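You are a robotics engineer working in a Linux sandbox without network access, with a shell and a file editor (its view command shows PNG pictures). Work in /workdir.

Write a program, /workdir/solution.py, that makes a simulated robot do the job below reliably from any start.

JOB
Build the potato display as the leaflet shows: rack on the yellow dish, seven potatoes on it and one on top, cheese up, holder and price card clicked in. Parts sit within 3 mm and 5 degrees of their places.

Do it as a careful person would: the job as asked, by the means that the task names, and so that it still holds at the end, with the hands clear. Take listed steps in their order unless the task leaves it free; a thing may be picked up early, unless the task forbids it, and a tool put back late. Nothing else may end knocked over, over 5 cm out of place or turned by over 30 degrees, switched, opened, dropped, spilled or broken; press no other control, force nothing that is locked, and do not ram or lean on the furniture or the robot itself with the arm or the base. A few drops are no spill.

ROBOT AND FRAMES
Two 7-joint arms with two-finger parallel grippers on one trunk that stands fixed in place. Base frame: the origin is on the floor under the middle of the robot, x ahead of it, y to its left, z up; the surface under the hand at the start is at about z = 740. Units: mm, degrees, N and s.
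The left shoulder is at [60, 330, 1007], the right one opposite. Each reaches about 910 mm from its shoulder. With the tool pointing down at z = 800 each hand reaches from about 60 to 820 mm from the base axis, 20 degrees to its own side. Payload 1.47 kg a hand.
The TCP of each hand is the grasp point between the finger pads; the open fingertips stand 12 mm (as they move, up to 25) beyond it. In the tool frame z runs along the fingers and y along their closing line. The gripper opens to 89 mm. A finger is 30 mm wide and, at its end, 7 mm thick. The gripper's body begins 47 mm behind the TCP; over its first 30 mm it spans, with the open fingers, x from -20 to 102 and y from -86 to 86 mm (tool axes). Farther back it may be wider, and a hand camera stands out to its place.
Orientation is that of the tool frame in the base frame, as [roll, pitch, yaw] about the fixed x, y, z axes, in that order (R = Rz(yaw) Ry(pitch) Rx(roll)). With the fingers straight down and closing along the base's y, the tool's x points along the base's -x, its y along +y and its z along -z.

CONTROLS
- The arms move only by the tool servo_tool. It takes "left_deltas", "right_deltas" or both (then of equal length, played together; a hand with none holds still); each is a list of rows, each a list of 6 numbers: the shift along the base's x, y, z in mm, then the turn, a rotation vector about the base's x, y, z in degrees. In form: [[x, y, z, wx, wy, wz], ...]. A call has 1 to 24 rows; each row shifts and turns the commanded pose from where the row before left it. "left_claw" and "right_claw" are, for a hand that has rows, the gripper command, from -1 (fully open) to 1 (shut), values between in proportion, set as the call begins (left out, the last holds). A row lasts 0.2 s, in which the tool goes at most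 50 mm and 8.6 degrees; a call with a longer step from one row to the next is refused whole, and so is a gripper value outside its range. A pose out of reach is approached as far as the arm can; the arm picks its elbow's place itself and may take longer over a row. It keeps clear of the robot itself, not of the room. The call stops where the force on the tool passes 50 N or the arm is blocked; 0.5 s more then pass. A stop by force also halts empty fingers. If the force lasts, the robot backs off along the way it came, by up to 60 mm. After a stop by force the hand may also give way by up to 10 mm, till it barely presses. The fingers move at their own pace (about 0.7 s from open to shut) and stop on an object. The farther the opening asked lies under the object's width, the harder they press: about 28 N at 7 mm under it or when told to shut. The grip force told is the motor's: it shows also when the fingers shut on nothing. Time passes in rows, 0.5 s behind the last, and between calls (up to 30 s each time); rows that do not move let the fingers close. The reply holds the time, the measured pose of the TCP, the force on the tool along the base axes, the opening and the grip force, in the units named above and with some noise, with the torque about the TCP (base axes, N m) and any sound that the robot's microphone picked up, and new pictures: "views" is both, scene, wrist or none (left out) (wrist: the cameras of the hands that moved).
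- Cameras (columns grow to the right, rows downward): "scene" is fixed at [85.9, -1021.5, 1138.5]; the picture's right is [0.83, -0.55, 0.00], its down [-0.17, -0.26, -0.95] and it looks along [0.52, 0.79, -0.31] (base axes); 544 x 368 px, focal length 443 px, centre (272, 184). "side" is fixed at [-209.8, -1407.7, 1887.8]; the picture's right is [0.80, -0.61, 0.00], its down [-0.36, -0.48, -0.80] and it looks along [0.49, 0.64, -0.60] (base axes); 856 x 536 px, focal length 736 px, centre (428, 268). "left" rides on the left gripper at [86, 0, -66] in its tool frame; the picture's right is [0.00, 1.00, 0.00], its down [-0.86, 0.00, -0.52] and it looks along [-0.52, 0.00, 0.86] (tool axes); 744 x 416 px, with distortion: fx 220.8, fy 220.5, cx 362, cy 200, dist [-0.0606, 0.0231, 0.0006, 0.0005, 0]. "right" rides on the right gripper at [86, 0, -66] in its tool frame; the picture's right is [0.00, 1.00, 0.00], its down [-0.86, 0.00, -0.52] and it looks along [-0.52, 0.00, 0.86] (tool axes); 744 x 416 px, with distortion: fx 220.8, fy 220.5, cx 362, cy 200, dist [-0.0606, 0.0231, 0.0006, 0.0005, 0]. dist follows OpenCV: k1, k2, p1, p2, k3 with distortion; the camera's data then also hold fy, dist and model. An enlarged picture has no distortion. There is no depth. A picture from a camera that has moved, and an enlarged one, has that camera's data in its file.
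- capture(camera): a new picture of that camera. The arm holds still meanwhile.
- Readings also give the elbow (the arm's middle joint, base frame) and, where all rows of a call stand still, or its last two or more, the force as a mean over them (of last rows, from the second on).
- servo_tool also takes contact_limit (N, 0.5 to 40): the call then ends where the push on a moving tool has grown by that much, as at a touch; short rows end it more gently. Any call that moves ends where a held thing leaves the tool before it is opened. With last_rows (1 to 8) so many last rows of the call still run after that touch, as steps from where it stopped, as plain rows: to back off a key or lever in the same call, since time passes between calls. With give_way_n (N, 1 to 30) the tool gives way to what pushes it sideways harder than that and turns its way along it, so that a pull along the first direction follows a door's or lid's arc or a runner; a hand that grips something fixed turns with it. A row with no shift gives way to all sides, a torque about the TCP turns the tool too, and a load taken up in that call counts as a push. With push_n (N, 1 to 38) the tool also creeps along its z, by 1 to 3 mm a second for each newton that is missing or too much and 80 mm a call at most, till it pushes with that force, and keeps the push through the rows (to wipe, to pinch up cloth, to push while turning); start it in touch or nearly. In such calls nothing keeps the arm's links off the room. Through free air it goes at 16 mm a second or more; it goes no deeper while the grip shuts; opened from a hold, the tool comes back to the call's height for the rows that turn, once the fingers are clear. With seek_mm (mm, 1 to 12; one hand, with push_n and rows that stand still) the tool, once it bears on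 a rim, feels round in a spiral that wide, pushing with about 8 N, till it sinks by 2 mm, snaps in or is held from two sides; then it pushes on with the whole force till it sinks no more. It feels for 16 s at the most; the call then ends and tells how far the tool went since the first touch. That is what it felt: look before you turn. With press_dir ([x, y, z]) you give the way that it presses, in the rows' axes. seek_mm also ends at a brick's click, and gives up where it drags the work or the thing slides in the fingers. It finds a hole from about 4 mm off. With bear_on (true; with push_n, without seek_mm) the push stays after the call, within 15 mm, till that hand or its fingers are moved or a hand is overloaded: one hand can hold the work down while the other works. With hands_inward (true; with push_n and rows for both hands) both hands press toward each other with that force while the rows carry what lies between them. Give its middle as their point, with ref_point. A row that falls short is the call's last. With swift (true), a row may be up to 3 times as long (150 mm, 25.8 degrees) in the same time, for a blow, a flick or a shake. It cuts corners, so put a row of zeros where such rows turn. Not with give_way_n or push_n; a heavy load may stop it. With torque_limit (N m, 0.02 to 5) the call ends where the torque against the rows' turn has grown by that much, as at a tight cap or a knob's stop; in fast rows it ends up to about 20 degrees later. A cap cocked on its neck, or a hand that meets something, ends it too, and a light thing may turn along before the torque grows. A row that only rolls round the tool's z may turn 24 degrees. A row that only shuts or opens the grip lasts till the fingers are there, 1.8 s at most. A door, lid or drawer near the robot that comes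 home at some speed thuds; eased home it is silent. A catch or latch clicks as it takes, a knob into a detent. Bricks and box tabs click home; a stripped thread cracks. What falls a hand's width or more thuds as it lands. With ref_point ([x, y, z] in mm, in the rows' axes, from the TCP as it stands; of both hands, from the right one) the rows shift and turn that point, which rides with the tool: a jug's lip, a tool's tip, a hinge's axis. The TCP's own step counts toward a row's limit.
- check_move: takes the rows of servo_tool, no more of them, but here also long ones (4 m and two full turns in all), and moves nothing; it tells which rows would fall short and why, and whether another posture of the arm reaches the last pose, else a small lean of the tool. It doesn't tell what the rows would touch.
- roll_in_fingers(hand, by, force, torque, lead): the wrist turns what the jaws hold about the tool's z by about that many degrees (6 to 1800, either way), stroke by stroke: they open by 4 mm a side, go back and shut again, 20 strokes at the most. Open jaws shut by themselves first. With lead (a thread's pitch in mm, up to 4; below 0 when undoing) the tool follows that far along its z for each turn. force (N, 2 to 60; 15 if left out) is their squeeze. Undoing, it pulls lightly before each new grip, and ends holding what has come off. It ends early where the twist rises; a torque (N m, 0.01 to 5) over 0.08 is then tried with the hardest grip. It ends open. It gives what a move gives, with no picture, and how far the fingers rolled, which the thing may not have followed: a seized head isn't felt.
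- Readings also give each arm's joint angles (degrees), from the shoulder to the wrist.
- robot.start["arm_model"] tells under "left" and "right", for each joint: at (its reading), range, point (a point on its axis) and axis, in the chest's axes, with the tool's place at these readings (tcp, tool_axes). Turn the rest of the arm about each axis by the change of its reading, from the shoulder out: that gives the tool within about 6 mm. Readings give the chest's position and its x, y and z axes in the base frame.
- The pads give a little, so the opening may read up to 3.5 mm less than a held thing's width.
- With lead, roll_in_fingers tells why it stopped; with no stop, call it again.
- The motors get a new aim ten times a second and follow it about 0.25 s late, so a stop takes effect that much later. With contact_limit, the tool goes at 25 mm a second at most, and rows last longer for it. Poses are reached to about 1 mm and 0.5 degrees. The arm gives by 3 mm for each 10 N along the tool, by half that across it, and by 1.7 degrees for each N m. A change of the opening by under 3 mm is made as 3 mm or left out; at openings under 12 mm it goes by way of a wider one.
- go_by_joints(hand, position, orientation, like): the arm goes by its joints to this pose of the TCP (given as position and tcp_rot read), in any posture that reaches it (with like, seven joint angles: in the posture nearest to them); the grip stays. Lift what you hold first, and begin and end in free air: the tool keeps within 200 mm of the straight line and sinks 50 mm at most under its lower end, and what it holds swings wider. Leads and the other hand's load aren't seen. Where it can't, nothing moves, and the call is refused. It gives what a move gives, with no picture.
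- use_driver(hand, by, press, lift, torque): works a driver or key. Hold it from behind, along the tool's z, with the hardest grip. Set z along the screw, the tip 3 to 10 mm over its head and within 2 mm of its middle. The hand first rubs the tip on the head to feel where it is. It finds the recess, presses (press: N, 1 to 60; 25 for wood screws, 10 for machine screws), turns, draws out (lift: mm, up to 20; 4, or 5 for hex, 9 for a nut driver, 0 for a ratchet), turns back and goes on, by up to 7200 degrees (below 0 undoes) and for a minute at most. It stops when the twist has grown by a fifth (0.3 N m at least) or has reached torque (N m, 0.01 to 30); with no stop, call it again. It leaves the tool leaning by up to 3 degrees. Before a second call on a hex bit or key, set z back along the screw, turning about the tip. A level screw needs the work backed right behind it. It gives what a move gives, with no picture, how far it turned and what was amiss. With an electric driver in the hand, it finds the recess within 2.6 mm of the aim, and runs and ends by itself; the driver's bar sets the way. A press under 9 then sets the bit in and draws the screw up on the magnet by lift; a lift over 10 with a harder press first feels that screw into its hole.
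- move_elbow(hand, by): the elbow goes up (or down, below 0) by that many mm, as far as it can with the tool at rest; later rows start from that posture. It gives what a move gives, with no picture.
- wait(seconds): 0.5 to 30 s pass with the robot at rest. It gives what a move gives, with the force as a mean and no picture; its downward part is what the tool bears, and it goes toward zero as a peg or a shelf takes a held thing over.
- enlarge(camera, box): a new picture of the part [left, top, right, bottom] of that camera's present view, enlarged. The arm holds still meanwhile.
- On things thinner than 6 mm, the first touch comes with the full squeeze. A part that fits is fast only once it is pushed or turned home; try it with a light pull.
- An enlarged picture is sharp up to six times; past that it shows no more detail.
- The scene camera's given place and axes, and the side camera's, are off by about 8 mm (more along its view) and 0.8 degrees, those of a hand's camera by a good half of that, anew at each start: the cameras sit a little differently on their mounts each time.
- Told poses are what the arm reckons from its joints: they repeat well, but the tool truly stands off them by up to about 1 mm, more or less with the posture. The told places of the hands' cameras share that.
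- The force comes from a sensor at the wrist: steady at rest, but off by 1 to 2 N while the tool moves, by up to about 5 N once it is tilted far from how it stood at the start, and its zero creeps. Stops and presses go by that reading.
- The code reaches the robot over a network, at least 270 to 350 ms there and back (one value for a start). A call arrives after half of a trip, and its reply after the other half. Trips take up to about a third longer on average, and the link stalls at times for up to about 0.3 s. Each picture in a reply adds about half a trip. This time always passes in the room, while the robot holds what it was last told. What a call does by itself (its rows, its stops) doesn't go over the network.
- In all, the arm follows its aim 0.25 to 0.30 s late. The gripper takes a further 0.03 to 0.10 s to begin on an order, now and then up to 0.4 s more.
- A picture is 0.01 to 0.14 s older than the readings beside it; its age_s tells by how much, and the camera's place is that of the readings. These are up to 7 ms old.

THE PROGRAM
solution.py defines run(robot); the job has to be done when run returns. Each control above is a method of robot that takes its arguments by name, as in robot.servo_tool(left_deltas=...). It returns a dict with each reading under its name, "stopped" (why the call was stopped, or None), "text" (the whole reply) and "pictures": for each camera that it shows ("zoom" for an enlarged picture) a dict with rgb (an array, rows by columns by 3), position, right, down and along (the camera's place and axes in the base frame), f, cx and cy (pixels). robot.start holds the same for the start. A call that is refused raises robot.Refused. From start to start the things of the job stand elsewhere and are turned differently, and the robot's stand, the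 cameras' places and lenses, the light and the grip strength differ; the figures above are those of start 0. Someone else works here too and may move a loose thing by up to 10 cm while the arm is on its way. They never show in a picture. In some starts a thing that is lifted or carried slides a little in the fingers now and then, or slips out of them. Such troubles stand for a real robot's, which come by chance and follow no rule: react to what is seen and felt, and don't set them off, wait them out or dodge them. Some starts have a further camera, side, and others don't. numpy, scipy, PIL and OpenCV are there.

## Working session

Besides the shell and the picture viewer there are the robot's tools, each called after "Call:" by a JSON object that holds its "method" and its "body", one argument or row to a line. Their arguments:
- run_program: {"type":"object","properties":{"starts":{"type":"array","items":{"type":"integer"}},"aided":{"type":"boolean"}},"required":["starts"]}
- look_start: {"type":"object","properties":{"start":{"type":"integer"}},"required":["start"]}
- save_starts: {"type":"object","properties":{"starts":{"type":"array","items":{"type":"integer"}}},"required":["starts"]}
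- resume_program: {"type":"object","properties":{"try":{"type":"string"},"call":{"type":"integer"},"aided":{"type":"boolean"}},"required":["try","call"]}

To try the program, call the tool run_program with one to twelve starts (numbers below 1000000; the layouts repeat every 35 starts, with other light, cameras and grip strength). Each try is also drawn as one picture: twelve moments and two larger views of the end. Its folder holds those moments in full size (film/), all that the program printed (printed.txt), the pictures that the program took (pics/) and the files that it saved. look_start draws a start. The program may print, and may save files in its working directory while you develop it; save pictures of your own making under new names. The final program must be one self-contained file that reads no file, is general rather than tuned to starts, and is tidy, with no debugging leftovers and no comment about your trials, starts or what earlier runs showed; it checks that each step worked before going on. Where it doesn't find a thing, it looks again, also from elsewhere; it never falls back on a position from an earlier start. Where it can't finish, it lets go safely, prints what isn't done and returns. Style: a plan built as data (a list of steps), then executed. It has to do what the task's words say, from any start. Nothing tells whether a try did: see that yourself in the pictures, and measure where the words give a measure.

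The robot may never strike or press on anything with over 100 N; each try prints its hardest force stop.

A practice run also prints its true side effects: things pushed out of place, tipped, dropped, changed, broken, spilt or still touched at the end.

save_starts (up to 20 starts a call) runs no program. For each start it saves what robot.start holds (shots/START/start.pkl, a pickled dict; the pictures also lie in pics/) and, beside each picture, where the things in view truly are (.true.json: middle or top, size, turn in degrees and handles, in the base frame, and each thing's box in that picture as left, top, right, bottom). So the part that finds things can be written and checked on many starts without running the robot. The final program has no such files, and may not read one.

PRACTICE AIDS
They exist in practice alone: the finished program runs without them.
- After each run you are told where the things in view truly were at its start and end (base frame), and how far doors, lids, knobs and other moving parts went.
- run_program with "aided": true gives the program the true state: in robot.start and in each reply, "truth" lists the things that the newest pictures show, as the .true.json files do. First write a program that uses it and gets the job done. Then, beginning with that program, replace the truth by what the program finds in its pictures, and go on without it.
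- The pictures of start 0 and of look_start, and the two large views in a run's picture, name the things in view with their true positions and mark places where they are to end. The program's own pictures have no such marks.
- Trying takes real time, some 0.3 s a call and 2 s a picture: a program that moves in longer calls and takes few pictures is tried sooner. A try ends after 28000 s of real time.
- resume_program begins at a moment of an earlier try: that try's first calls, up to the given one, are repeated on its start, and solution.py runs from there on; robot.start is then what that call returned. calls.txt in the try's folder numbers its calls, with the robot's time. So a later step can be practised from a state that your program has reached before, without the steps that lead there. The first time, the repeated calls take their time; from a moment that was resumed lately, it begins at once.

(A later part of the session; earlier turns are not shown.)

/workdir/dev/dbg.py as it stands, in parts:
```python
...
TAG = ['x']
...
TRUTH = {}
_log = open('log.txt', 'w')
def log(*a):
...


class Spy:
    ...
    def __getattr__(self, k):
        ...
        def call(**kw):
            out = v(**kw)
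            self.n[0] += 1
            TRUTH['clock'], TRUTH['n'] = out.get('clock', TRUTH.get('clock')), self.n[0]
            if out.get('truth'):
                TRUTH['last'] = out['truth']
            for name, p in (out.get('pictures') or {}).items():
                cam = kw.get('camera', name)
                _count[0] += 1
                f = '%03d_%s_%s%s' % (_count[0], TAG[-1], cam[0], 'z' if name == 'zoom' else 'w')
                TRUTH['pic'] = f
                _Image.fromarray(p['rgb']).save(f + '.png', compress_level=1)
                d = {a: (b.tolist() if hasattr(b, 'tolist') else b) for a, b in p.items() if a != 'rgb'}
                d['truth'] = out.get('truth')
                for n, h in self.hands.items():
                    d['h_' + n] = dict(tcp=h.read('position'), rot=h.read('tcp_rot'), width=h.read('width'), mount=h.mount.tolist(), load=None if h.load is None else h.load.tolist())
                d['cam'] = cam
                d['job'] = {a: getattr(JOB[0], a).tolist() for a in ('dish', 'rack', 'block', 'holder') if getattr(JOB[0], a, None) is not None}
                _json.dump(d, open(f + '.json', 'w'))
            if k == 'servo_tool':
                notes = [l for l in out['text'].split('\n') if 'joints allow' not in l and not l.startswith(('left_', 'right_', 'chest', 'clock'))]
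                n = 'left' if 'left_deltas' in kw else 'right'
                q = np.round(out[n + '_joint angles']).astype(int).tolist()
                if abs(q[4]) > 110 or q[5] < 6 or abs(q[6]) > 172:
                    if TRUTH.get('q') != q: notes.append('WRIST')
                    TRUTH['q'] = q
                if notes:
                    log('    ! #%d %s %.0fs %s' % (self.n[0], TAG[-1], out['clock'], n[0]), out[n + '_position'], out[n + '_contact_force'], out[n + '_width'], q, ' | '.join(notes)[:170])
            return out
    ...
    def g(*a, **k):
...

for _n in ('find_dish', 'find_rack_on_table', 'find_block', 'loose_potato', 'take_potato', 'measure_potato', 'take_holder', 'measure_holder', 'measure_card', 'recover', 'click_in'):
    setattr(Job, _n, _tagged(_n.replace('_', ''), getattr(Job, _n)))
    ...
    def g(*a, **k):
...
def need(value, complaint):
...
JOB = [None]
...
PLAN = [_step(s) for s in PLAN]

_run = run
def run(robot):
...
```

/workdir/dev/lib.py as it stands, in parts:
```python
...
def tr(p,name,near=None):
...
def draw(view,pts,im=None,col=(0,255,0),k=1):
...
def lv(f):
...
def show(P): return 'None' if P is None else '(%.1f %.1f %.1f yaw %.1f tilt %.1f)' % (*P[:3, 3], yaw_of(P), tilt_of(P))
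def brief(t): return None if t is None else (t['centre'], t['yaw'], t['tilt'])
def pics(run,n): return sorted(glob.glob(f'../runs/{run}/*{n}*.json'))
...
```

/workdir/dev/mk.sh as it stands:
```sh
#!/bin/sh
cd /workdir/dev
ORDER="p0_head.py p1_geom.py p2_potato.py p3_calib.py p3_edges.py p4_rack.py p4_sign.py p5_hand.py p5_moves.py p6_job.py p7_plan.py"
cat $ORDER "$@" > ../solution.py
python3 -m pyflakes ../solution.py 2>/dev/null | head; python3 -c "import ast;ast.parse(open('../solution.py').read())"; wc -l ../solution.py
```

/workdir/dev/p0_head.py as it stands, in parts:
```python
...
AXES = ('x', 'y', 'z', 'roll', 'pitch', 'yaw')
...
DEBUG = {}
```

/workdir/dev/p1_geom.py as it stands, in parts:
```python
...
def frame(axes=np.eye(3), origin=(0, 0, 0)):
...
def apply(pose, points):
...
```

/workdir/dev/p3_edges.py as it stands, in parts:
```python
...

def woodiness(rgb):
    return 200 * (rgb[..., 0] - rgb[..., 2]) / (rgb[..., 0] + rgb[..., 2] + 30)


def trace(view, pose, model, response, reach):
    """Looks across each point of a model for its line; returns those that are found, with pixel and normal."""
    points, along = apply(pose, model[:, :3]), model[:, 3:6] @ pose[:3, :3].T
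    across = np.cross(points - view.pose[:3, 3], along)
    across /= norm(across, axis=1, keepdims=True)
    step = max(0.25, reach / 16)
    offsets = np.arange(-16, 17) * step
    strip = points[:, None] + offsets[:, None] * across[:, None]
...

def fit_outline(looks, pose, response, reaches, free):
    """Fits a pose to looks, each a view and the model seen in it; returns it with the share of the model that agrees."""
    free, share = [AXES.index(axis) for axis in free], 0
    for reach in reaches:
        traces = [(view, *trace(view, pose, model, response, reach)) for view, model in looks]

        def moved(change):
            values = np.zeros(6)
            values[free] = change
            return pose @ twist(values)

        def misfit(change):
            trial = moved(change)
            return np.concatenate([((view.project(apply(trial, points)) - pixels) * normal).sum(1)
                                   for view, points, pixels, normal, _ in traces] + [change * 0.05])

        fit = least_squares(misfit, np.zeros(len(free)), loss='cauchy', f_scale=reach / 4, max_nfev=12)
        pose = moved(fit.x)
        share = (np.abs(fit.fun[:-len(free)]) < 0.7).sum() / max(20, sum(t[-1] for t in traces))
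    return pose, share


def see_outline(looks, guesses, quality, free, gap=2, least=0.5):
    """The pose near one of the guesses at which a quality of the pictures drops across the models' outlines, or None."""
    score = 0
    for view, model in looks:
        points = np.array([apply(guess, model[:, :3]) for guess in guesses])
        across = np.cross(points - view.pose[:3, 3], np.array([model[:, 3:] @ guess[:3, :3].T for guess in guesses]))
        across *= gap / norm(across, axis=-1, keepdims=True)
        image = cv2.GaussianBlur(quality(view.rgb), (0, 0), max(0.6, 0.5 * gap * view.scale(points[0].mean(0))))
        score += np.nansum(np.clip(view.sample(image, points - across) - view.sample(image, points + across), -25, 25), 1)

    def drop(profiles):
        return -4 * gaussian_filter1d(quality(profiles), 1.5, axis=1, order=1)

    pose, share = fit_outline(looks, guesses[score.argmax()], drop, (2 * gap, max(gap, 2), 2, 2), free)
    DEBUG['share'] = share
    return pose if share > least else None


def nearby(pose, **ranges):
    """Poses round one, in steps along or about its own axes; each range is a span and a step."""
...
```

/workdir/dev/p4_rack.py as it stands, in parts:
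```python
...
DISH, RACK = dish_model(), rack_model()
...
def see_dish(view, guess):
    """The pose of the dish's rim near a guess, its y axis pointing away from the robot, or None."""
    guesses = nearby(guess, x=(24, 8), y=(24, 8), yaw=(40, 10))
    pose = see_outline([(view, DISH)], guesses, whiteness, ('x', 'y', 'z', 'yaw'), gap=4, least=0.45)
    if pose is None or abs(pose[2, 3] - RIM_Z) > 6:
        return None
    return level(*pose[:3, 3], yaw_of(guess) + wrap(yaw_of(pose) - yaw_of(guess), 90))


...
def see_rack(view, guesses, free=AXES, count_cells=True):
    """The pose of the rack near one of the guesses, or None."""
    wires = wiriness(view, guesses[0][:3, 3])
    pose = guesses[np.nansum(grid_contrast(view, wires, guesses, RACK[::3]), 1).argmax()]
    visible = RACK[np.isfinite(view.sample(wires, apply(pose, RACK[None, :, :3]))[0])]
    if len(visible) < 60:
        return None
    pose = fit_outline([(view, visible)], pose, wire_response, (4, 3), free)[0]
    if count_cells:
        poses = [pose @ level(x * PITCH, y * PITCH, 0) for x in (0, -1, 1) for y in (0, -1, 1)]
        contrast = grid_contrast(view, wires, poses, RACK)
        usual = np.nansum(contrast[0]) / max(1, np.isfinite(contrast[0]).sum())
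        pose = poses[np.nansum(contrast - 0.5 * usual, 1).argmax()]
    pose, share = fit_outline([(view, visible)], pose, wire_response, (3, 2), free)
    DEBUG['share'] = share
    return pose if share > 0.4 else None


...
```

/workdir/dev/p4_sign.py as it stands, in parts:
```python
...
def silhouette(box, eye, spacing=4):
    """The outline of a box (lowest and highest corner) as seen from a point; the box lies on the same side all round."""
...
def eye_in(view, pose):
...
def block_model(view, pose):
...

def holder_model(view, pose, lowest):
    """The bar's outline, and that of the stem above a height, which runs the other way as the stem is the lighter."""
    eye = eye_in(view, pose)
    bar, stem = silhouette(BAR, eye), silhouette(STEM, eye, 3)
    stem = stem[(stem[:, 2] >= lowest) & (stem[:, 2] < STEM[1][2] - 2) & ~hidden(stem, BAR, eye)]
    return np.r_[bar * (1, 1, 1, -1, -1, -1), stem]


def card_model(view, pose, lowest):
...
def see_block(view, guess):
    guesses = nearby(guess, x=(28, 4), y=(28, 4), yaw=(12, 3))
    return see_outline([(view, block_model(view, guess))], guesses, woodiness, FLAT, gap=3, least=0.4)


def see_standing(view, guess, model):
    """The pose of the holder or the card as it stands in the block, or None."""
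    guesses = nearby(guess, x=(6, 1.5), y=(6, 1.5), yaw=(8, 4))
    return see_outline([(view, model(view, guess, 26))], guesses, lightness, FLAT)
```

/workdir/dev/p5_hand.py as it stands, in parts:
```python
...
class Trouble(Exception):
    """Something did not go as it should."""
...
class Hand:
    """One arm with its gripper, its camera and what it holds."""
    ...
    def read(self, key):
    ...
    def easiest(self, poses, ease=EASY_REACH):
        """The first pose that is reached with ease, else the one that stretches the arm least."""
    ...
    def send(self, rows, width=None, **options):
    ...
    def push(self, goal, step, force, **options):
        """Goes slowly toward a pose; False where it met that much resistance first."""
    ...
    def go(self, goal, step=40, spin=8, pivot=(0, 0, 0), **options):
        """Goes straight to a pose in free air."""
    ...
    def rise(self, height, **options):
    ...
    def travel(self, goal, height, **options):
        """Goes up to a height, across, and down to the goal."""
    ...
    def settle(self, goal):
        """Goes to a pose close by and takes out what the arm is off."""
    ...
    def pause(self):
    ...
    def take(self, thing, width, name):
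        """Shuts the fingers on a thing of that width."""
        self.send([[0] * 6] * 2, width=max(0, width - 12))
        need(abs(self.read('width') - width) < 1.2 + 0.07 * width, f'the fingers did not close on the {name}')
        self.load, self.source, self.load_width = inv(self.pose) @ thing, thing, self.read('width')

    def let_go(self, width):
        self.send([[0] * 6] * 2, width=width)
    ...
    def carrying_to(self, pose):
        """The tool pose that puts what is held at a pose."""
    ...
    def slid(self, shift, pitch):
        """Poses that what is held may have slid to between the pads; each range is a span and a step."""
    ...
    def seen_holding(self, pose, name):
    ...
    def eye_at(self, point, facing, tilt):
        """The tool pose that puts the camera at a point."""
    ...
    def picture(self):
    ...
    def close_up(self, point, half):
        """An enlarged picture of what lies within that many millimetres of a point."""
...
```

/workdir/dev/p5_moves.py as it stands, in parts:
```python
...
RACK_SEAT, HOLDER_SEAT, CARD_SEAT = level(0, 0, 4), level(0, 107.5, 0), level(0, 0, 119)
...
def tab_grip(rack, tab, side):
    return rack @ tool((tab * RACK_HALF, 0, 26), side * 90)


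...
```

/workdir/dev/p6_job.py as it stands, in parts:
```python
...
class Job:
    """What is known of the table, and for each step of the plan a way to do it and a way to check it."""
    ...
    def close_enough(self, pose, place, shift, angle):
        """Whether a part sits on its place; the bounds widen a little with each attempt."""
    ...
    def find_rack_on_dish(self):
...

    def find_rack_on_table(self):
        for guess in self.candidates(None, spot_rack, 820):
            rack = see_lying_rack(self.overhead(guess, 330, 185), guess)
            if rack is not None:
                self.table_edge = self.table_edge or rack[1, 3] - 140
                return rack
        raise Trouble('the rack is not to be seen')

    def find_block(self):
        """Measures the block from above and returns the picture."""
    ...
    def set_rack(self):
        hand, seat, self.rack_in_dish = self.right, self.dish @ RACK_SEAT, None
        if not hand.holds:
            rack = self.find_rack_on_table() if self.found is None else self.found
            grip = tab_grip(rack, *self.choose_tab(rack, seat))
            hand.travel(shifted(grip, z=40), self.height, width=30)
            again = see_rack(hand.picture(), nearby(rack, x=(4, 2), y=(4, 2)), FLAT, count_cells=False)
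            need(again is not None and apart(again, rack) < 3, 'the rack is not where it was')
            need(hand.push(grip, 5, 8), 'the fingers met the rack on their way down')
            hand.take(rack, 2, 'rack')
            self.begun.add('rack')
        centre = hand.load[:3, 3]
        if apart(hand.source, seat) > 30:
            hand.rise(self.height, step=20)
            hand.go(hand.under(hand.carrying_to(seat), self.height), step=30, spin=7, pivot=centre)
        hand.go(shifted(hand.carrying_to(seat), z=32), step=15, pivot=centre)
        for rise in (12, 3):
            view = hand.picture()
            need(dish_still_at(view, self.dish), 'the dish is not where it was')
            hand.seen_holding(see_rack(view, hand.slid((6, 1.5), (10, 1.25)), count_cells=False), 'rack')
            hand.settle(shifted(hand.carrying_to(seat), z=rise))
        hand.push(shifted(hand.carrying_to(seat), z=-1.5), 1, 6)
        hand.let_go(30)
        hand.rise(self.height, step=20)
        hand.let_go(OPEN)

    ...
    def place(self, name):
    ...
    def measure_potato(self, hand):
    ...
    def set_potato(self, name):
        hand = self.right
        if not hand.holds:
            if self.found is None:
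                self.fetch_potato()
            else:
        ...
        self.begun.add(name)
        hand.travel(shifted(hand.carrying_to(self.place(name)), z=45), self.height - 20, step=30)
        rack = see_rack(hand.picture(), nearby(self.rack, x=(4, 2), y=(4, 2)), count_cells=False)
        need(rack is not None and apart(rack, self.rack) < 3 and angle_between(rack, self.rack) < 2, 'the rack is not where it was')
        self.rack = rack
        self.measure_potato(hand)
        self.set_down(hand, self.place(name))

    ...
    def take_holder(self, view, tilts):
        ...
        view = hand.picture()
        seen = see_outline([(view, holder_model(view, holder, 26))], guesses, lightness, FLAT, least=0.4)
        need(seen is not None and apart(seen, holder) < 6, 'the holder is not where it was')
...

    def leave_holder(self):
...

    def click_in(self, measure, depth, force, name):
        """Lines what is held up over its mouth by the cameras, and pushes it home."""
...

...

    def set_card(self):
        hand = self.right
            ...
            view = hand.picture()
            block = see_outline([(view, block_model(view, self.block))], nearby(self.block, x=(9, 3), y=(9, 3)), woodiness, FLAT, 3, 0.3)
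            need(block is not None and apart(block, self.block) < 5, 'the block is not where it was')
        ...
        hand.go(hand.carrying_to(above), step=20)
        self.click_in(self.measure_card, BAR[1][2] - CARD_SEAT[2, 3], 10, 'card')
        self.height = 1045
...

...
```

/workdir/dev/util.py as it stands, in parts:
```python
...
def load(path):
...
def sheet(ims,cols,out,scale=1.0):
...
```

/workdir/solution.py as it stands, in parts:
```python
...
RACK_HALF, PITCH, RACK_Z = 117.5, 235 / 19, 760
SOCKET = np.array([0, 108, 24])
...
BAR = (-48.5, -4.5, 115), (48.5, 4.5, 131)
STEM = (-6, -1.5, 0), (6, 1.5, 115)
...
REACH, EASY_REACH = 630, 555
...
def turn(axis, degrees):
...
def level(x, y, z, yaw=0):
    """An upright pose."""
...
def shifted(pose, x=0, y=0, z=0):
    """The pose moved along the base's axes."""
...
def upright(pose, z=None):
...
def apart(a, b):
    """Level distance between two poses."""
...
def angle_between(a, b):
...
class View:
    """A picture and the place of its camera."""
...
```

View /workdir/pics/a.png

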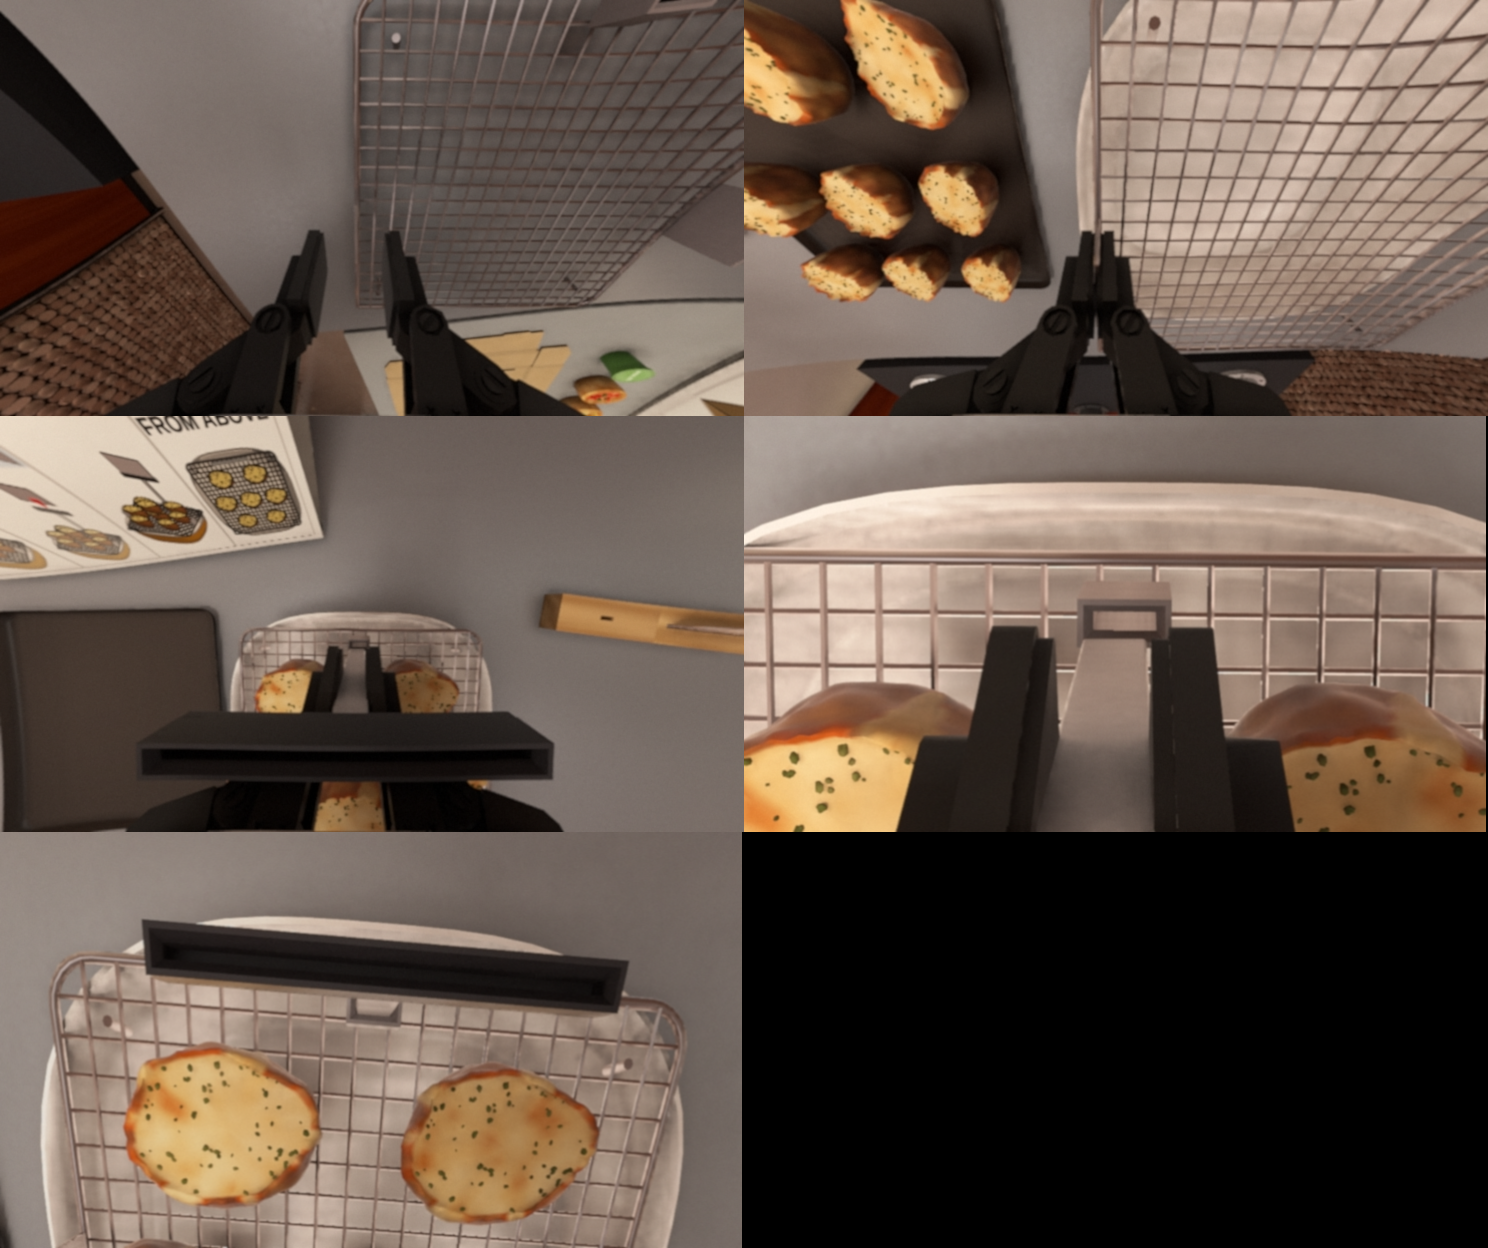

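```bash
cd /workdir/runs/012_start0; sed -n '96,108p;128,136p' calls.txt | cut -c1-250; ls film | head -20; sed -n '705,730p' calls.txt | cut -c1-200
```

```text
96 149.2 s servo_tool
97 150.3 s servo_tool
98 151.5 s servo_tool
99 152.6 s servo_tool
100 153.7 s servo_tool
101 154.8 s servo_tool
102 156.8 s servo_tool
103 158.3 s servo_tool
104 160.2 s servo_tool
105 161.9 s servo_tool
106 163.8 s servo_tool
107 165.0 s servo_tool
108 165.4 s enlarge
128 191.9 s servo_tool
129 192.9 s servo_tool
130 194.0 s servo_tool
131 195.1 s servo_tool
132 197.4 s servo_tool
133 199.1 s servo_tool
134 200.9 s servo_tool
135 202.7 s servo_tool
136 204.7 s servo_tool
00_0s.png
01_36s.png
02_84s.png
03_123s.png
04_199s.png
05_279s.png
06_429s.png
07_592s.png
08_731s.png
09_852s.png
10_1049s.png
11_1205s.png
705 1032.5 s enlarge
706 1034.1 s servo_tool
707 1035.2 s servo_tool
708 1036.4 s servo_tool
709 1037.5 s servo_tool
710 1038.7 s servo_tool
711 1039.8 s servo_tool
712 1040.8 s servo_tool
713 1041.2 s capture
714 1042.5 s servo_tool
715 1042.9 s enlarge
716 1044.3 s servo_tool
717 1045.4 s servo_tool
718 1046.5 s servo_tool
719 1047.7 s servo_tool
720 1048.7 s servo_tool
721 1049.9 s servo_tool
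722 1055.7 s servo_tool
723 1057.7 s servo_tool
724 1059.4 s servo_tool
725 1061.1 s servo_tool
726 1062.8 s servo_tool
727 1064.8 s servo_tool
728 1066.0 s servo_tool
729 1066.3 s enlarge
730 1067.8 s servo_tool
```

```bash
cd /workdir/dev; cat > t7.py <<'E'
from lib import *
ims=[]
def tcp(p,n='right'): h=p['h_'+n]; return frame(Rotation.from_euler('xyz',h['rot'],degrees=True).as_matrix(),h['tcp'])
p0,_=lv(pics('012_start0','118_')[0]); L0=np.array(p0['h_right']['load'])
for n in (118,120,122,124):
    p,w=lv(pics('012_start0','%d_'%n)[0]); q,z=lv(pics('012_start0','%d_'%(n+1))[0])
    T=tcp(p); E=T@L0; print(n,'expected',show(E),brief(tr(p,'card holder')))
    looks=[(v,holder_model(v,E,0)) for v in (w,z)]
    G=[g@L0 for g in nearby(T,x=(6,2),z=(6,2),pitch=(12,1))]
    for free in (AXES,('y','z','roll')):
        P=see_outline(looks,G,lightness,free,least=0.4); print('   ',show(P),'%.2f'%DEBUG['share'],apply(P,(0,0,65.5)))
    if n in (118,124):
        for v,m in looks: ims.append(draw(v,apply(E,m[:,:3]),draw(v,apply(P,m[:,:3])),col=(255,0,0)))
sheet(ims,2,'../pics/a.png')
E
python3 t7.py
```

```text
118 expected (683.3 -192.7 859.5 yaw -93.8 tilt 0.1) ([684.0, -195.0, 925.0], -94.0, 1)
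    (686.5 -194.2 853.0 yaw -93.4 tilt 1.6) 0.68 [ 684.68 -194.26  918.48]
    (684.3 -192.7 839.3 yaw -93.8 tilt 5.3) 0.41 [ 678.31 -192.34  904.47]
120 expected (679.4 -189.4 851.2 yaw -93.9 tilt 2.0) ([683.0, -191.0, 917.0], -94.0, 1)
    (680.3 -191.1 845.2 yaw -93.2 tilt 1.5) 0.68 [ 681.99 -190.96  910.66]Traceback (most recent call last):
  File "/workdir/dev/t7.py", line 11, in <module>
    P=see_outline(looks,G,lightness,free,least=0.4); print('   ',show(P),'%.2f'%DEBUG['share'],apply(P,(0,0,65.5)))
                                                                                               ~~~~~^^^^^^^^^^^^^^
  File "/workdir/dev/p1_geom.py", line 31, in apply
    return np.asarray(points, float) @ pose[:3, :3].T + pose[:3, 3]
                                       ~~~~^^^^^^^^
TypeError: 'NoneType' object is not subscriptable
```

View /workdir/pics/a.png

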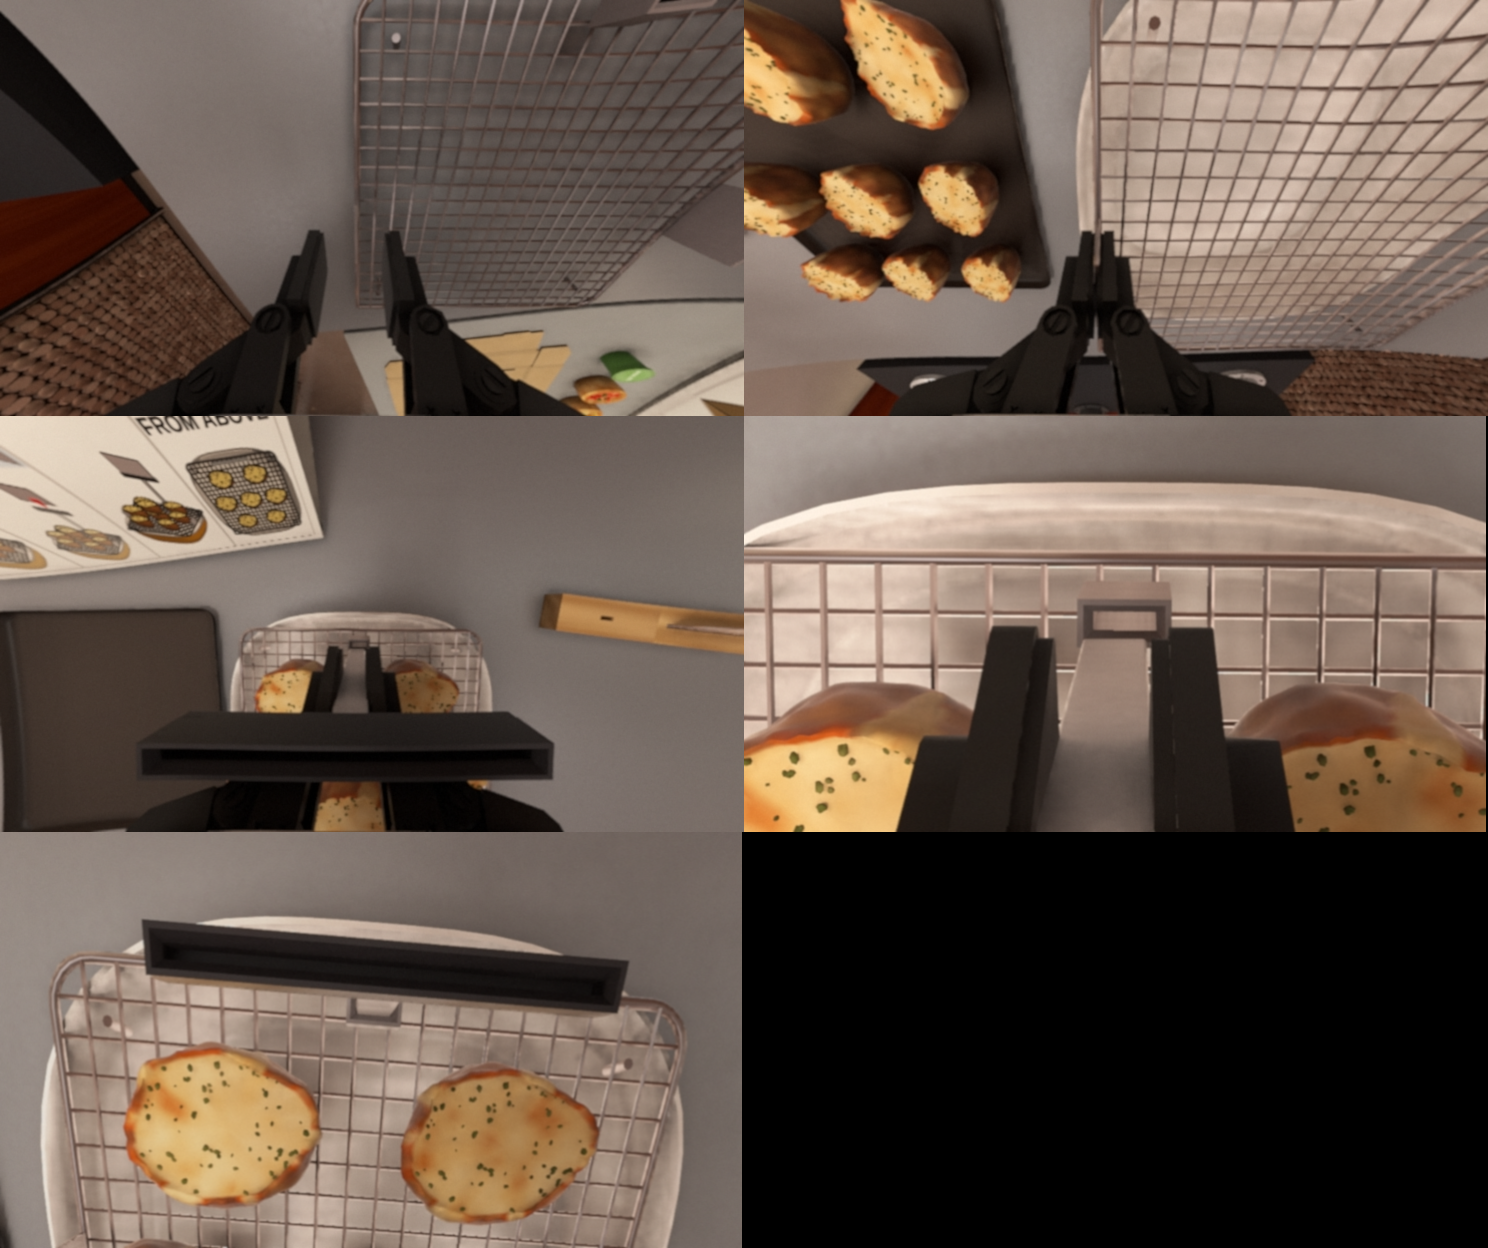

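```bash
cd /workdir/dev; cat > t7.py <<'E'
from lib import *
ims=[]
def tcp(p,n='right'): h=p['h_'+n]; return frame(Rotation.from_euler('xyz',h['rot'],degrees=True).as_matrix(),h['tcp'])
p0,_=lv(pics('012_start0','118_')[0]); L0=np.array(p0['h_right']['load']); print(L0)
for n in (118,124):
    p,w=lv(pics('012_start0','%d_'%n)[0]); q,z=lv(pics('012_start0','%d_'%(n+1))[0])
    T=tcp(p); E=T@L0; print(n,'expected',show(E),brief(tr(p,'card holder')),tr(p,'card holder'), eye_in(w,E))
    looks=[(v,holder_model(v,E,0)) for v in (w,z)]
    G=[g@L0 for g in nearby(T,x=(6,2),z=(6,2),pitch=(12,1))]
    P=see_outline(looks,G,lightness,AXES,least=0.); print('   ',show(P),'%.2f'%DEBUG['share'],apply(P,(0,0,65.5)))
    for v,m in looks: ims.append(draw(v,apply(E,m[:,:3]),draw(v,apply(P,m[:,:3])),col=(255,0,0)))
sheet(ims,2,'../pics/b.png')
E
python3 t7.py
```

```text
[[  0.     0.87   0.5  -35.89]
 [  1.    -0.    -0.    -1.27]
 [ -0.     0.5   -0.87  77.42]
 [  0.     0.     0.     1.  ]]
118 expected (683.3 -192.7 859.5 yaw -93.8 tilt 0.1) ([684.0, -195.0, 925.0], -94.0, 1) {'name': 'card holder', 'centre': [684.0, -195.0, 925.0], 'size': [97.0, 9.0, 131.0], 'yaw': -94.0, 'tilt': 1, 'foot_top_z': [859.0, 991.0]} [  5.48  34.78 180.23]
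    (686.5 -194.2 853.0 yaw -93.4 tilt 1.6) 0.68 [ 684.68 -194.26  918.48]
124 expected (678.5 -188.8 846.2 yaw -93.4 tilt 3.0) ([683.0, -191.0, 911.0], -93.0, 2) {'name': 'card holder', 'centre': [683.0, -191.0, 911.0], 'size': [97.0, 9.0, 131.0], 'yaw': -93.0, 'tilt': 2, 'foot_top_z': [845.0, 978.0]} [  5.28  34.98 180.02]
    (680.6 -190.4 845.0 yaw -93.3 tilt 1.8) 0.77 [ 682.45 -191.31  910.5 ]
```

View /workdir/pics/b.png

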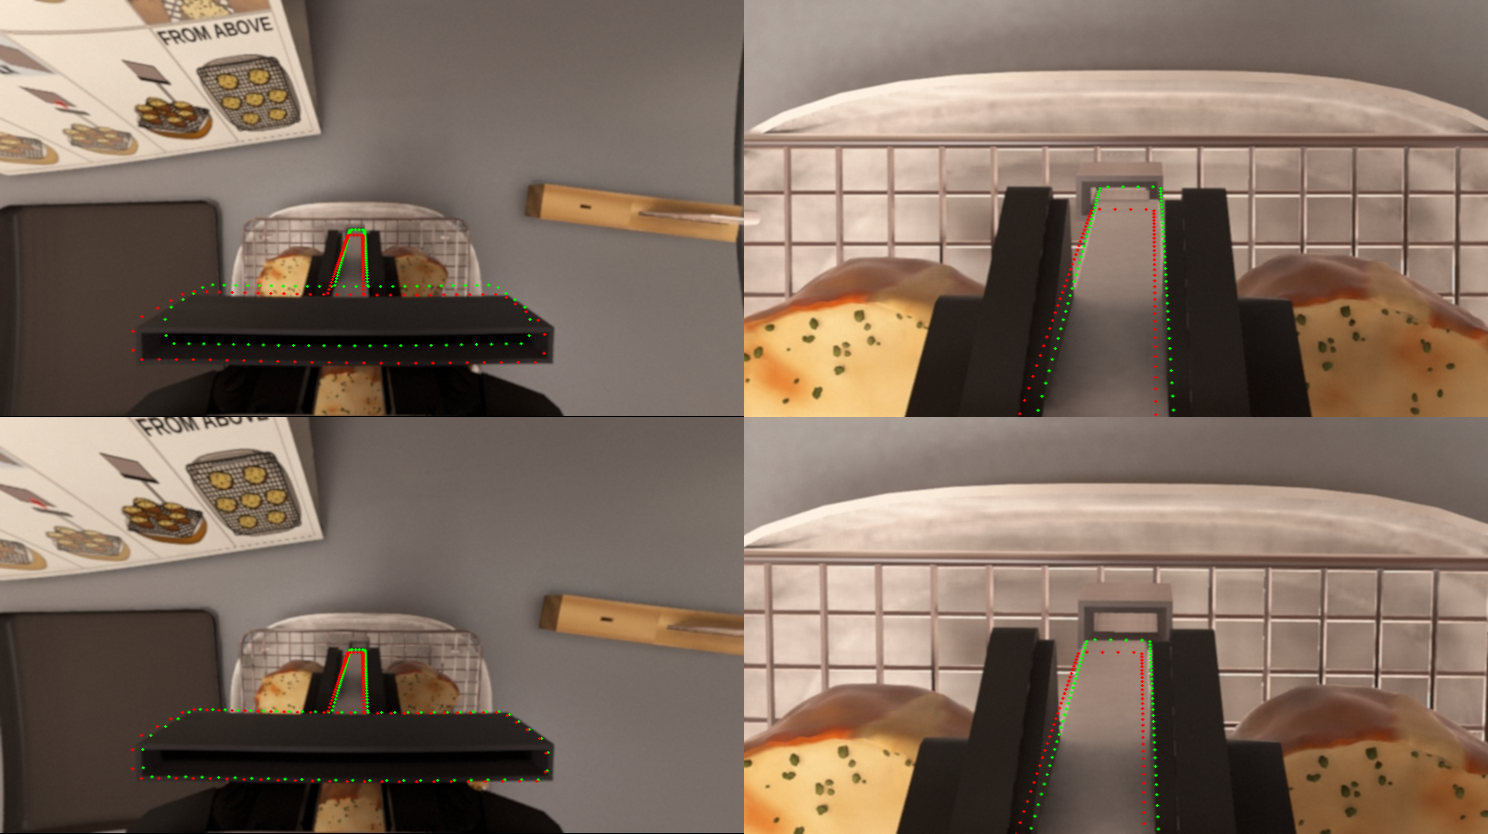

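```bash
cd /workdir/dev; python3 - <<'E'
def sub(f,a,b,n=1):
    s=open(f).read(); assert s.count(a)>=1,(f,a); 
    if n==1: assert s.count(a)==1,(f,a,s.count(a))
    open(f,'w').write(s.replace(a,b))
# per-look quality
sub('p3_edges.py','''def fit_outline(looks, pose, response, reaches, free):
    """Fits a pose to looks, each a view and the model seen in it; returns it with the share of the model that agrees."""''','''def fit_outline(looks, pose, reaches, free):
    """Fits a pose to looks (a view, a model and a response each); returns it with the share of the models that agrees."""''')
sub('p3_edges.py','for view, model in looks]','for view, model, response in looks]')
sub('p3_edges.py','''def see_outline(looks, guesses, quality, free, gap=2, least=0.5):
    """The pose near one of the guesses at which a quality of the pictures drops across the models' outlines, or None."""
    score = 0
    for view, model in looks:''','''def drop_of(quality):
    return lambda profiles: -4 * gaussian_filter1d(quality(profiles), 1.5, axis=1, order=1)


def see_outline(looks, guesses, free, gap=2, least=0.5):
    """The pose near one of the guesses at which each look's quality drops across its model's outline, or None."""
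    score = 0
    for view, model, quality in looks:''')
sub('p3_edges.py','''
    def drop(profiles):
        return -4 * gaussian_filter1d(quality(profiles), 1.5, axis=1, order=1)

    pose, share = fit_outline(looks, guesses[score.argmax()], drop, (2 * gap, max(gap, 2), 2, 2), free)''','''    looks = [(view, model, drop_of(quality)) for view, model, quality in looks]
    pose, share = fit_outline(looks, guesses[score.argmax()], (2 * gap, max(gap, 2), 2, 2), free)''')
sub('p3_edges.py','''def woodiness(rgb):
    return 200 * (rgb[..., 0] - rgb[..., 2]) / (rgb[..., 0] + rgb[..., 2] + 30)
''','''def woodiness(rgb):
    return 200 * (rgb[..., 0] - rgb[..., 2]) / (rgb[..., 0] + rgb[..., 2] + 30)


def greyness(rgb):
    return -woodiness(rgb)


def blackness(rgb):
    return -60 * np.log(np.maximum(rgb.max(-1), 42))
''')
sub('p4_rack.py',"see_outline([(view, DISH)], guesses, whiteness, ","see_outline([(view, DISH, whiteness)], guesses, ")
sub('p4_rack.py',"fit_outline([(view, visible)], pose, wire_response, ","fit_outline([(view, visible, wire_response)], pose, ",2)
sub('p4_sign.py',"see_outline([(view, block_model(view, guess))], guesses, woodiness, ","see_outline([(view, block_model(view, guess), woodiness)], guesses, ")
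sub('p4_sign.py',"see_outline([(view, model(view, guess, 26))], guesses, lightness, ","see_outline([(view, model(view, guess, 26), lightness)], guesses, ")
sub('p4_sign.py','''def holder_model(view, pose, lowest):''','''def bar_model(view, pose):
    return silhouette(BAR, eye_in(view, pose))


def tip_model(view, pose):
    edges = silhouette(STEM, eye_in(view, pose), 1)
    return edges[edges[:, 2] < 4]


def holder_model(view, pose, lowest):''')
sub('p6_job.py',"see_outline([(view, holder_model(view, holder, 26))], guesses, lightness, ","see_outline([(view, holder_model(view, holder, 26), lightness)], guesses, ")
sub('p6_job.py',"see_outline([(view, block_model(view, self.block))], nearby(self.block, x=(9, 3), y=(9, 3)), woodiness, ","see_outline([(view, block_model(view, self.block), woodiness)], nearby(self.block, x=(9, 3), y=(9, 3)), ")
sub('p5_moves.py',"(tab * RACK_HALF, 0, 26)","(tab * RACK_HALF, 0, 30)")
sub('p6_job.py','''        hand.let_go(30)
        hand.rise(self.height, step=20)''','''        hand.let_go(14)
        hand.rise(self.height, step=20)''')
sub('p5_hand.py','''        self.load, self.source, self.load_width = inv(self.pose) @ thing, thing, self.read('width')
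''','''        self.load, self.source, self.load_width = inv(self.pose) @ thing, thing, self.read('width')
        self.load[1, 3] = (inv(self.aim) @ thing)[1, 3]
''')
s=open('p6_job.py').read()
a=s.index("    def click_in("); b=s.index("    def set_card(")
s=s[:a]+'''    def click_in(self, line_up, depth, force, name):
        """Lines what is held up over its mouth by the cameras, and pushes it home."""
        hand = self.right
        for attempt in range(4):
            goal = hand.carrying_to(line_up(depth + 6))
            hand.push(shifted(goal, z=-5), 1.5, force)
            if attempt > 0 and hand.pose[2, 3] > goal[2, 3] + 4 and hand.holds:
                hand.send([[0] * 6] * 2, push_n=force, seek_mm=4, press_dir=[0, 0, -1])
                hand.aim = hand.pose
            if 'snap' in hand.reply['text']:
                return
            need(hand.holds, f'the {name} has left the fingers')
            hand.go(shifted(hand.aim, z=goal[2, 3] + depth + 9 - hand.aim[2, 3]), step=5)
        raise Trouble(f'the {name} does not click in')

    def holder_seat(self):
        return upright(self.rack) @ HOLDER_SEAT

    def holder_sits(self):
        if 'holder' not in self.begun or self.right.holds:
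            return False
        need(self.find_rack_on_dish(), 'the rack is not seen on the dish')
        seat = self.holder_seat()
        view = self.right.close_up(apply(seat, (0, 0, 120)), 60)
        guesses = nearby(seat, x=(4, 2), y=(8, 2), z=(12, 3))
        self.holder = see_outline([(view, bar_model(view, seat), blackness)], guesses, ('x', 'y', 'z', 'yaw'))
        return self.close_enough(self.holder, seat, 4, 4) and self.holder[2, 3] < seat[2, 3] + 3

    def line_up_holder(self, height):
        """Measures the holder in the fingers where its grey tip shows against a potato, and brings it over the socket."""
        hand = self.right
        for _ in range(3):
            hand.go(hand.carrying_to(self.place('back right') @ level(0, 6, 18)), step=15)
            expected = hand.pose @ hand.load
            wide, close = hand.picture(), hand.close_up(expected[:3, 3], 30)
            looks = [(wide, bar_model(wide, expected), blackness), (close, tip_model(close, expected), greyness)]
            hand.seen_holding(see_outline(looks, hand.slid((6, 1.5), (10, 1)), AXES, least=0.4), 'holder')
            hand.go(shifted(hand.carrying_to(self.holder_seat()), z=58), step=15)
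            hand.settle(shifted(hand.carrying_to(self.holder_seat()), z=height))
            wide, expected = hand.picture(), hand.pose @ hand.load
            self.confirm_rack(wide)
            again = see_outline([(wide, bar_model(wide, expected), blackness)], hand.slid((6, 1.5), (0, 1)), AXES[:3], least=0.4)
            if again is not None and norm(again[:3, 3] - expected[:3, 3]) < 1:
                return self.holder_seat()
            hand.go(shifted(hand.aim, z=28), step=15)
        raise Trouble('the holder keeps sliding in the fingers')

    def set_holder(self):
        hand = self.right
        if not hand.holds:
            need(self.find_rack_on_dish(), 'the rack is not seen on the dish')
            self.take_holder(self.find_block(), (30,))
            hand.go(shifted(hand.aim, z=35), step=8)
        self.begun.add('holder')
        hand.travel(shifted(hand.carrying_to(self.place('back right')), z=25), 985, step=30)
        self.click_in(self.line_up_holder, SOCKET[2], 16, 'holder')
        self.height = 990
        self.leave_holder()

    def watch_sign(self):
        """A picture of the holder's bar and the card from the left hand."""
        bar = apply(self.holder, (0, 0, 150))
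        toward = np.degrees(np.arctan2(*(bar - self.left.shoulder)[1::-1]))
        eyes = [self.left.eye_at(bar - turn('z', toward) @ (back, 0, -130), toward + 180, -15) for back in range(280, 520, 20)]
        pose = self.left.easiest(eyes, REACH - 30)
        if apart(self.left.aim, pose) > 10:
            self.left.travel(pose, self.height)
        return self.left.close_up(bar, 75)

    def bar_in(self, view, free):
        look = view, holder_model(view, self.holder, 95), lightness
        return need(see_outline([look], nearby(self.holder, x=(6, 1.5), z=(6, 1.5)), free, least=0.4),
                    'the holder is not where it was')

    def line_up_card(self, height):
        """Measures the card against the bar in one picture, so that what the left arm is off drops out."""
        hand, seat = self.right, self.holder @ CARD_SEAT
        for _ in range(4):
            hand.pause()
            view, expected = self.watch_sign(), hand.pose @ hand.load
            bar = self.bar_in(view, ('x', 'z', 'pitch'))
            edges = card_model(view, expected, 0)
            card = see_outline([(view, edges[edges[:, 2] < 55], lightness)], hand.slid((8, 2), (12, 1.5)), ('x', 'z', 'pitch'))
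            hand.seen_holding(None if card is None else self.holder @ inv(bar) @ card, 'card')
            hover = shifted(hand.carrying_to(seat), z=height)
            lined_up = apart(hand.pose @ hand.load, seat) < 0.6 and angle_between(hand.pose, hover) < 0.8
            hand.settle(hover)
            if lined_up:
                break
        return seat

    def card_sits(self):
        if 'card' not in self.begun or self.right.holds:
            return False
        view = self.watch_sign()
        seat = self.bar_in(view, ('x', 'z', 'pitch')) @ CARD_SEAT
        card = see_outline([(view, card_model(view, seat, 14), lightness)], nearby(seat, x=(4, 2), z=(12, 2)), ('x', 'z', 'pitch'))
        self.found = card
        return self.close_enough(card, seat, 2.5, 3) and card[2, 3] < seat[2, 3] + 2

'''+s[b:]
s=s.replace("self.click_in(self.measure_card,","self.click_in(self.line_up_card,")
s=s.replace('''        rack = see_rack(hand.picture(), nearby(self.rack, x=(4, 2), y=(4, 2)), count_cells=False)
        need(rack is not None and apart(rack, self.rack) < 3 and angle_between(rack, self.rack) < 2, 'the rack is not where it was')
        self.rack = rack
        self.measure_potato(hand)''','''        self.confirm_rack(hand.picture())
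        self.measure_potato(hand)''')
s=s.replace('''    def find_rack_on_table(self):''','''    def confirm_rack(self, view):
        rack = see_rack(view, nearby(self.rack, x=(4, 2), y=(4, 2)), count_cells=False)
        need(rack is not None and apart(rack, self.rack) < 3 and angle_between(rack, self.rack) < 2.5, 'the rack is not where it was')
        self.rack = rack

    def find_rack_on_table(self):''')
open('p6_job.py','w').write(s)
sub('dbg.py',"'measure_holder', 'measure_card'","'line_up_holder', 'line_up_card'")
sub('dbg.py','''            if k == 'servo_tool':
''','''            if k == 'servo_tool':
                n = 'left' if 'left_deltas' in kw else 'right'
                print(self.n[0], '%.0f' % out['clock'], TAG[-1], n[0], len(kw[n + '_deltas']), out[n + '_position'], out[n + '_tcp_rot'], 'F', out[n + '_contact_force'], 'w', out[n + '_width'], np.round(out[n + '_joint angles']).astype(int).tolist(), out['stopped'] and out['stopped'][:60], file=_trace, flush=True)
''')
sub('dbg.py',"_log = open('log.txt', 'w')","_log = open('log.txt', 'w'); _trace = open('trace.txt', 'w')")
s=open('dbg.py').read()
a=s.index("_run = run")
s=s[:a]+'''import pickle as _pk, base64 as _b64, copy as _cp
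RESUME = None
_co = carry_out
def carry_out(job, step, troubles):
    k = ALL.index(step)
    st = {a: b for a, b in job.__dict__.items() if a not in ('left', 'right') and not isinstance(b, View)}
    for n in ('left', 'right'):
        h = getattr(job, n)
        st[n] = {a: b for a, b in h.__dict__.items() if a not in ('robot', 'reply', 'lens')}
        st[n]['lens'] = {a: b for a, b in h.lens.__dict__.items() if a != 'rgb'}
        st[n]['reply'] = {a: b for a, b in h.reply.items() if a not in ('pictures', 'truth')}
    _pk.dump((k, st), open('state_%02d_call%d.pkl' % (k, TRUTH.get('n', 0)), 'wb'))
    return _co(job, step, troubles)
ALL = list(PLAN)

def _restored(self, robot):
    k, st = _pk.loads(_b64.b64decode(RESUME))
    for n in ('left', 'right'):
        h = Hand.__new__(Hand); h.__dict__.update(st[n]); h.robot = robot
        h.lens = View.__new__(View); h.lens.__dict__.update(st[n]['lens']); h.lens.rgb = np.zeros((416, 744, 3))
        st[n] = h
    self.__dict__.update(st); JOB[0] = self; robot.hands.update(left=self.left, right=self.right)

_run = run
def run(robot):
    t = _time.time()
    if RESUME:
        Job.__init__ = _restored
        del PLAN[:_pk.loads(_b64.b64decode(RESUME))[0]]
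    try:
        _run(Spy(robot))
    except Exception:
        log(_tb.format_exc()); raise
    log('real %.0f s' % (_time.time() - t))
'''
open('dbg.py','w').write(s)
E
cat > res.sh <<'E'
#!/bin/sh
# res.sh RUN STEP : debug build that resumes from a saved state
cd /workdir/dev; f=$(ls ../runs/$1/state_$2_*.pkl); echo $f
./mk.sh dbg.py; echo "RESUME = '$(base64 -w0 $f)'" >> ../solution.py
E
chmod +x res.sh; cat > t7.py <<'E'
from lib import *
def tcp(p,n='right'): h=p['h_'+n]; return frame(Rotation.from_euler('xyz',h['rot'],degrees=True).as_matrix(),h['tcp'])
p0,_=lv(pics('012_start0','118_')[0]); L0=np.array(p0['h_right']['load']); L0[1,3]=0
for n in (118,120,122,124):
    p,w=lv(pics('012_start0','%d_'%n)[0])
    T=tcp(p); E=T@L0; print(n,'expected',show(E),brief(tr(p,'card holder')))
    G=[g@L0 for g in nearby(T,x=(6,1.5),z=(6,1.5),pitch=(10,1))]
    t=time.time();P=see_outline([(w,bar_model(w,E),blackness)],G,AXES,least=0.); print('   ',show(P),'%.2f'%DEBUG['share'],apply(P,(0,0,65.5)),apply(inv(T)@P,[(0,0,123),(0,0,0)]).ravel(),time.time()-t)
for f in pics('012_start0','holdersits'):
    p,v=lv(f); seat=upright(np.array(p['job']['rack']))@HOLDER_SEAT
    P=see_outline([(v, bar_model(v, seat), blackness)], nearby(seat, x=(4, 2), y=(8, 2), z=(12, 3)), ('x', 'y', 'z', 'yaw')); print(show(seat),show(P),DEBUG['share'])
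E
python3 t7.py; ./mk.sh dbg.py
```

```text
118 expected (683.2 -194.0 859.5 yaw -93.8 tilt 0.1) ([684.0, -195.0, 925.0], -94.0, 1)
    (678.8 -194.4 859.8 yaw -93.3 tilt 1.9) 0.75 [ 680.98 -194.29  925.23] [ 25.05  -0.08 -29.68 -39.54   0.71  75.  ] 0.0686042308807373
120 expected (679.3 -190.7 851.2 yaw -93.9 tilt 2.0) ([683.0, -191.0, 917.0], -94.0, 1)
    (674.5 -191.1 851.8 yaw -93.4 tilt 4.0) 0.77 [ 679.16 -191.05  917.09] [ 25.25  -0.14 -29.68 -39.81   0.75  74.7 ] 0.06213855743408203
122 expected (680.7 -190.5 846.4 yaw -93.4 tilt 1.4) ([683.0, -191.0, 912.0], -93.0, 1)
    (675.2 -191.2 846.5 yaw -92.8 tilt 3.6) 0.77 [ 679.22 -191.48  911.92] [ 24.86  -0.23 -29.51 -40.61   0.97  74.61] 0.06363940238952637
124 expected (678.5 -190.0 846.1 yaw -93.4 tilt 3.0) ([683.0, -191.0, 911.0], -93.0, 2)
    (675.0 -190.0 846.4 yaw -93.0 tilt 4.4) 0.75 [ 679.92 -191.24  911.74] [ 25.21  -0.18 -29.43 -38.84   0.17  75.58] 0.0611424446105957
(683.4 -190.7 815.1 yaw -93.4 tilt 0.0) (687.6 -184.9 789.2 yaw -93.4 tilt 0.0) 0.9333333333333333
(683.1 -190.7 815.2 yaw -93.4 tilt 0.0) (687.0 -185.1 791.0 yaw -93.4 tilt 0.0) 0.9333333333333333
(683.0 -190.6 815.2 yaw -93.4 tilt 0.0) (687.4 -184.5 789.1 yaw -93.4 tilt 0.0) 0.9333333333333333
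(683.3 -190.7 815.0 yaw -93.4 tilt 0.0) (687.7 -184.6 788.8 yaw -93.4 tilt 0.0) 0.9333333333333333
(683.1 -190.6 815.0 yaw -93.4 tilt 0.0) (687.4 -184.8 789.5 yaw -93.4 tilt 0.0) 0.9333333333333333
(683.3 -190.6 815.3 yaw -93.4 tilt 0.0) (687.5 -184.8 789.7 yaw -93.4 tilt 0.0) 0.9333333333333333
1598 ../solution.py
```

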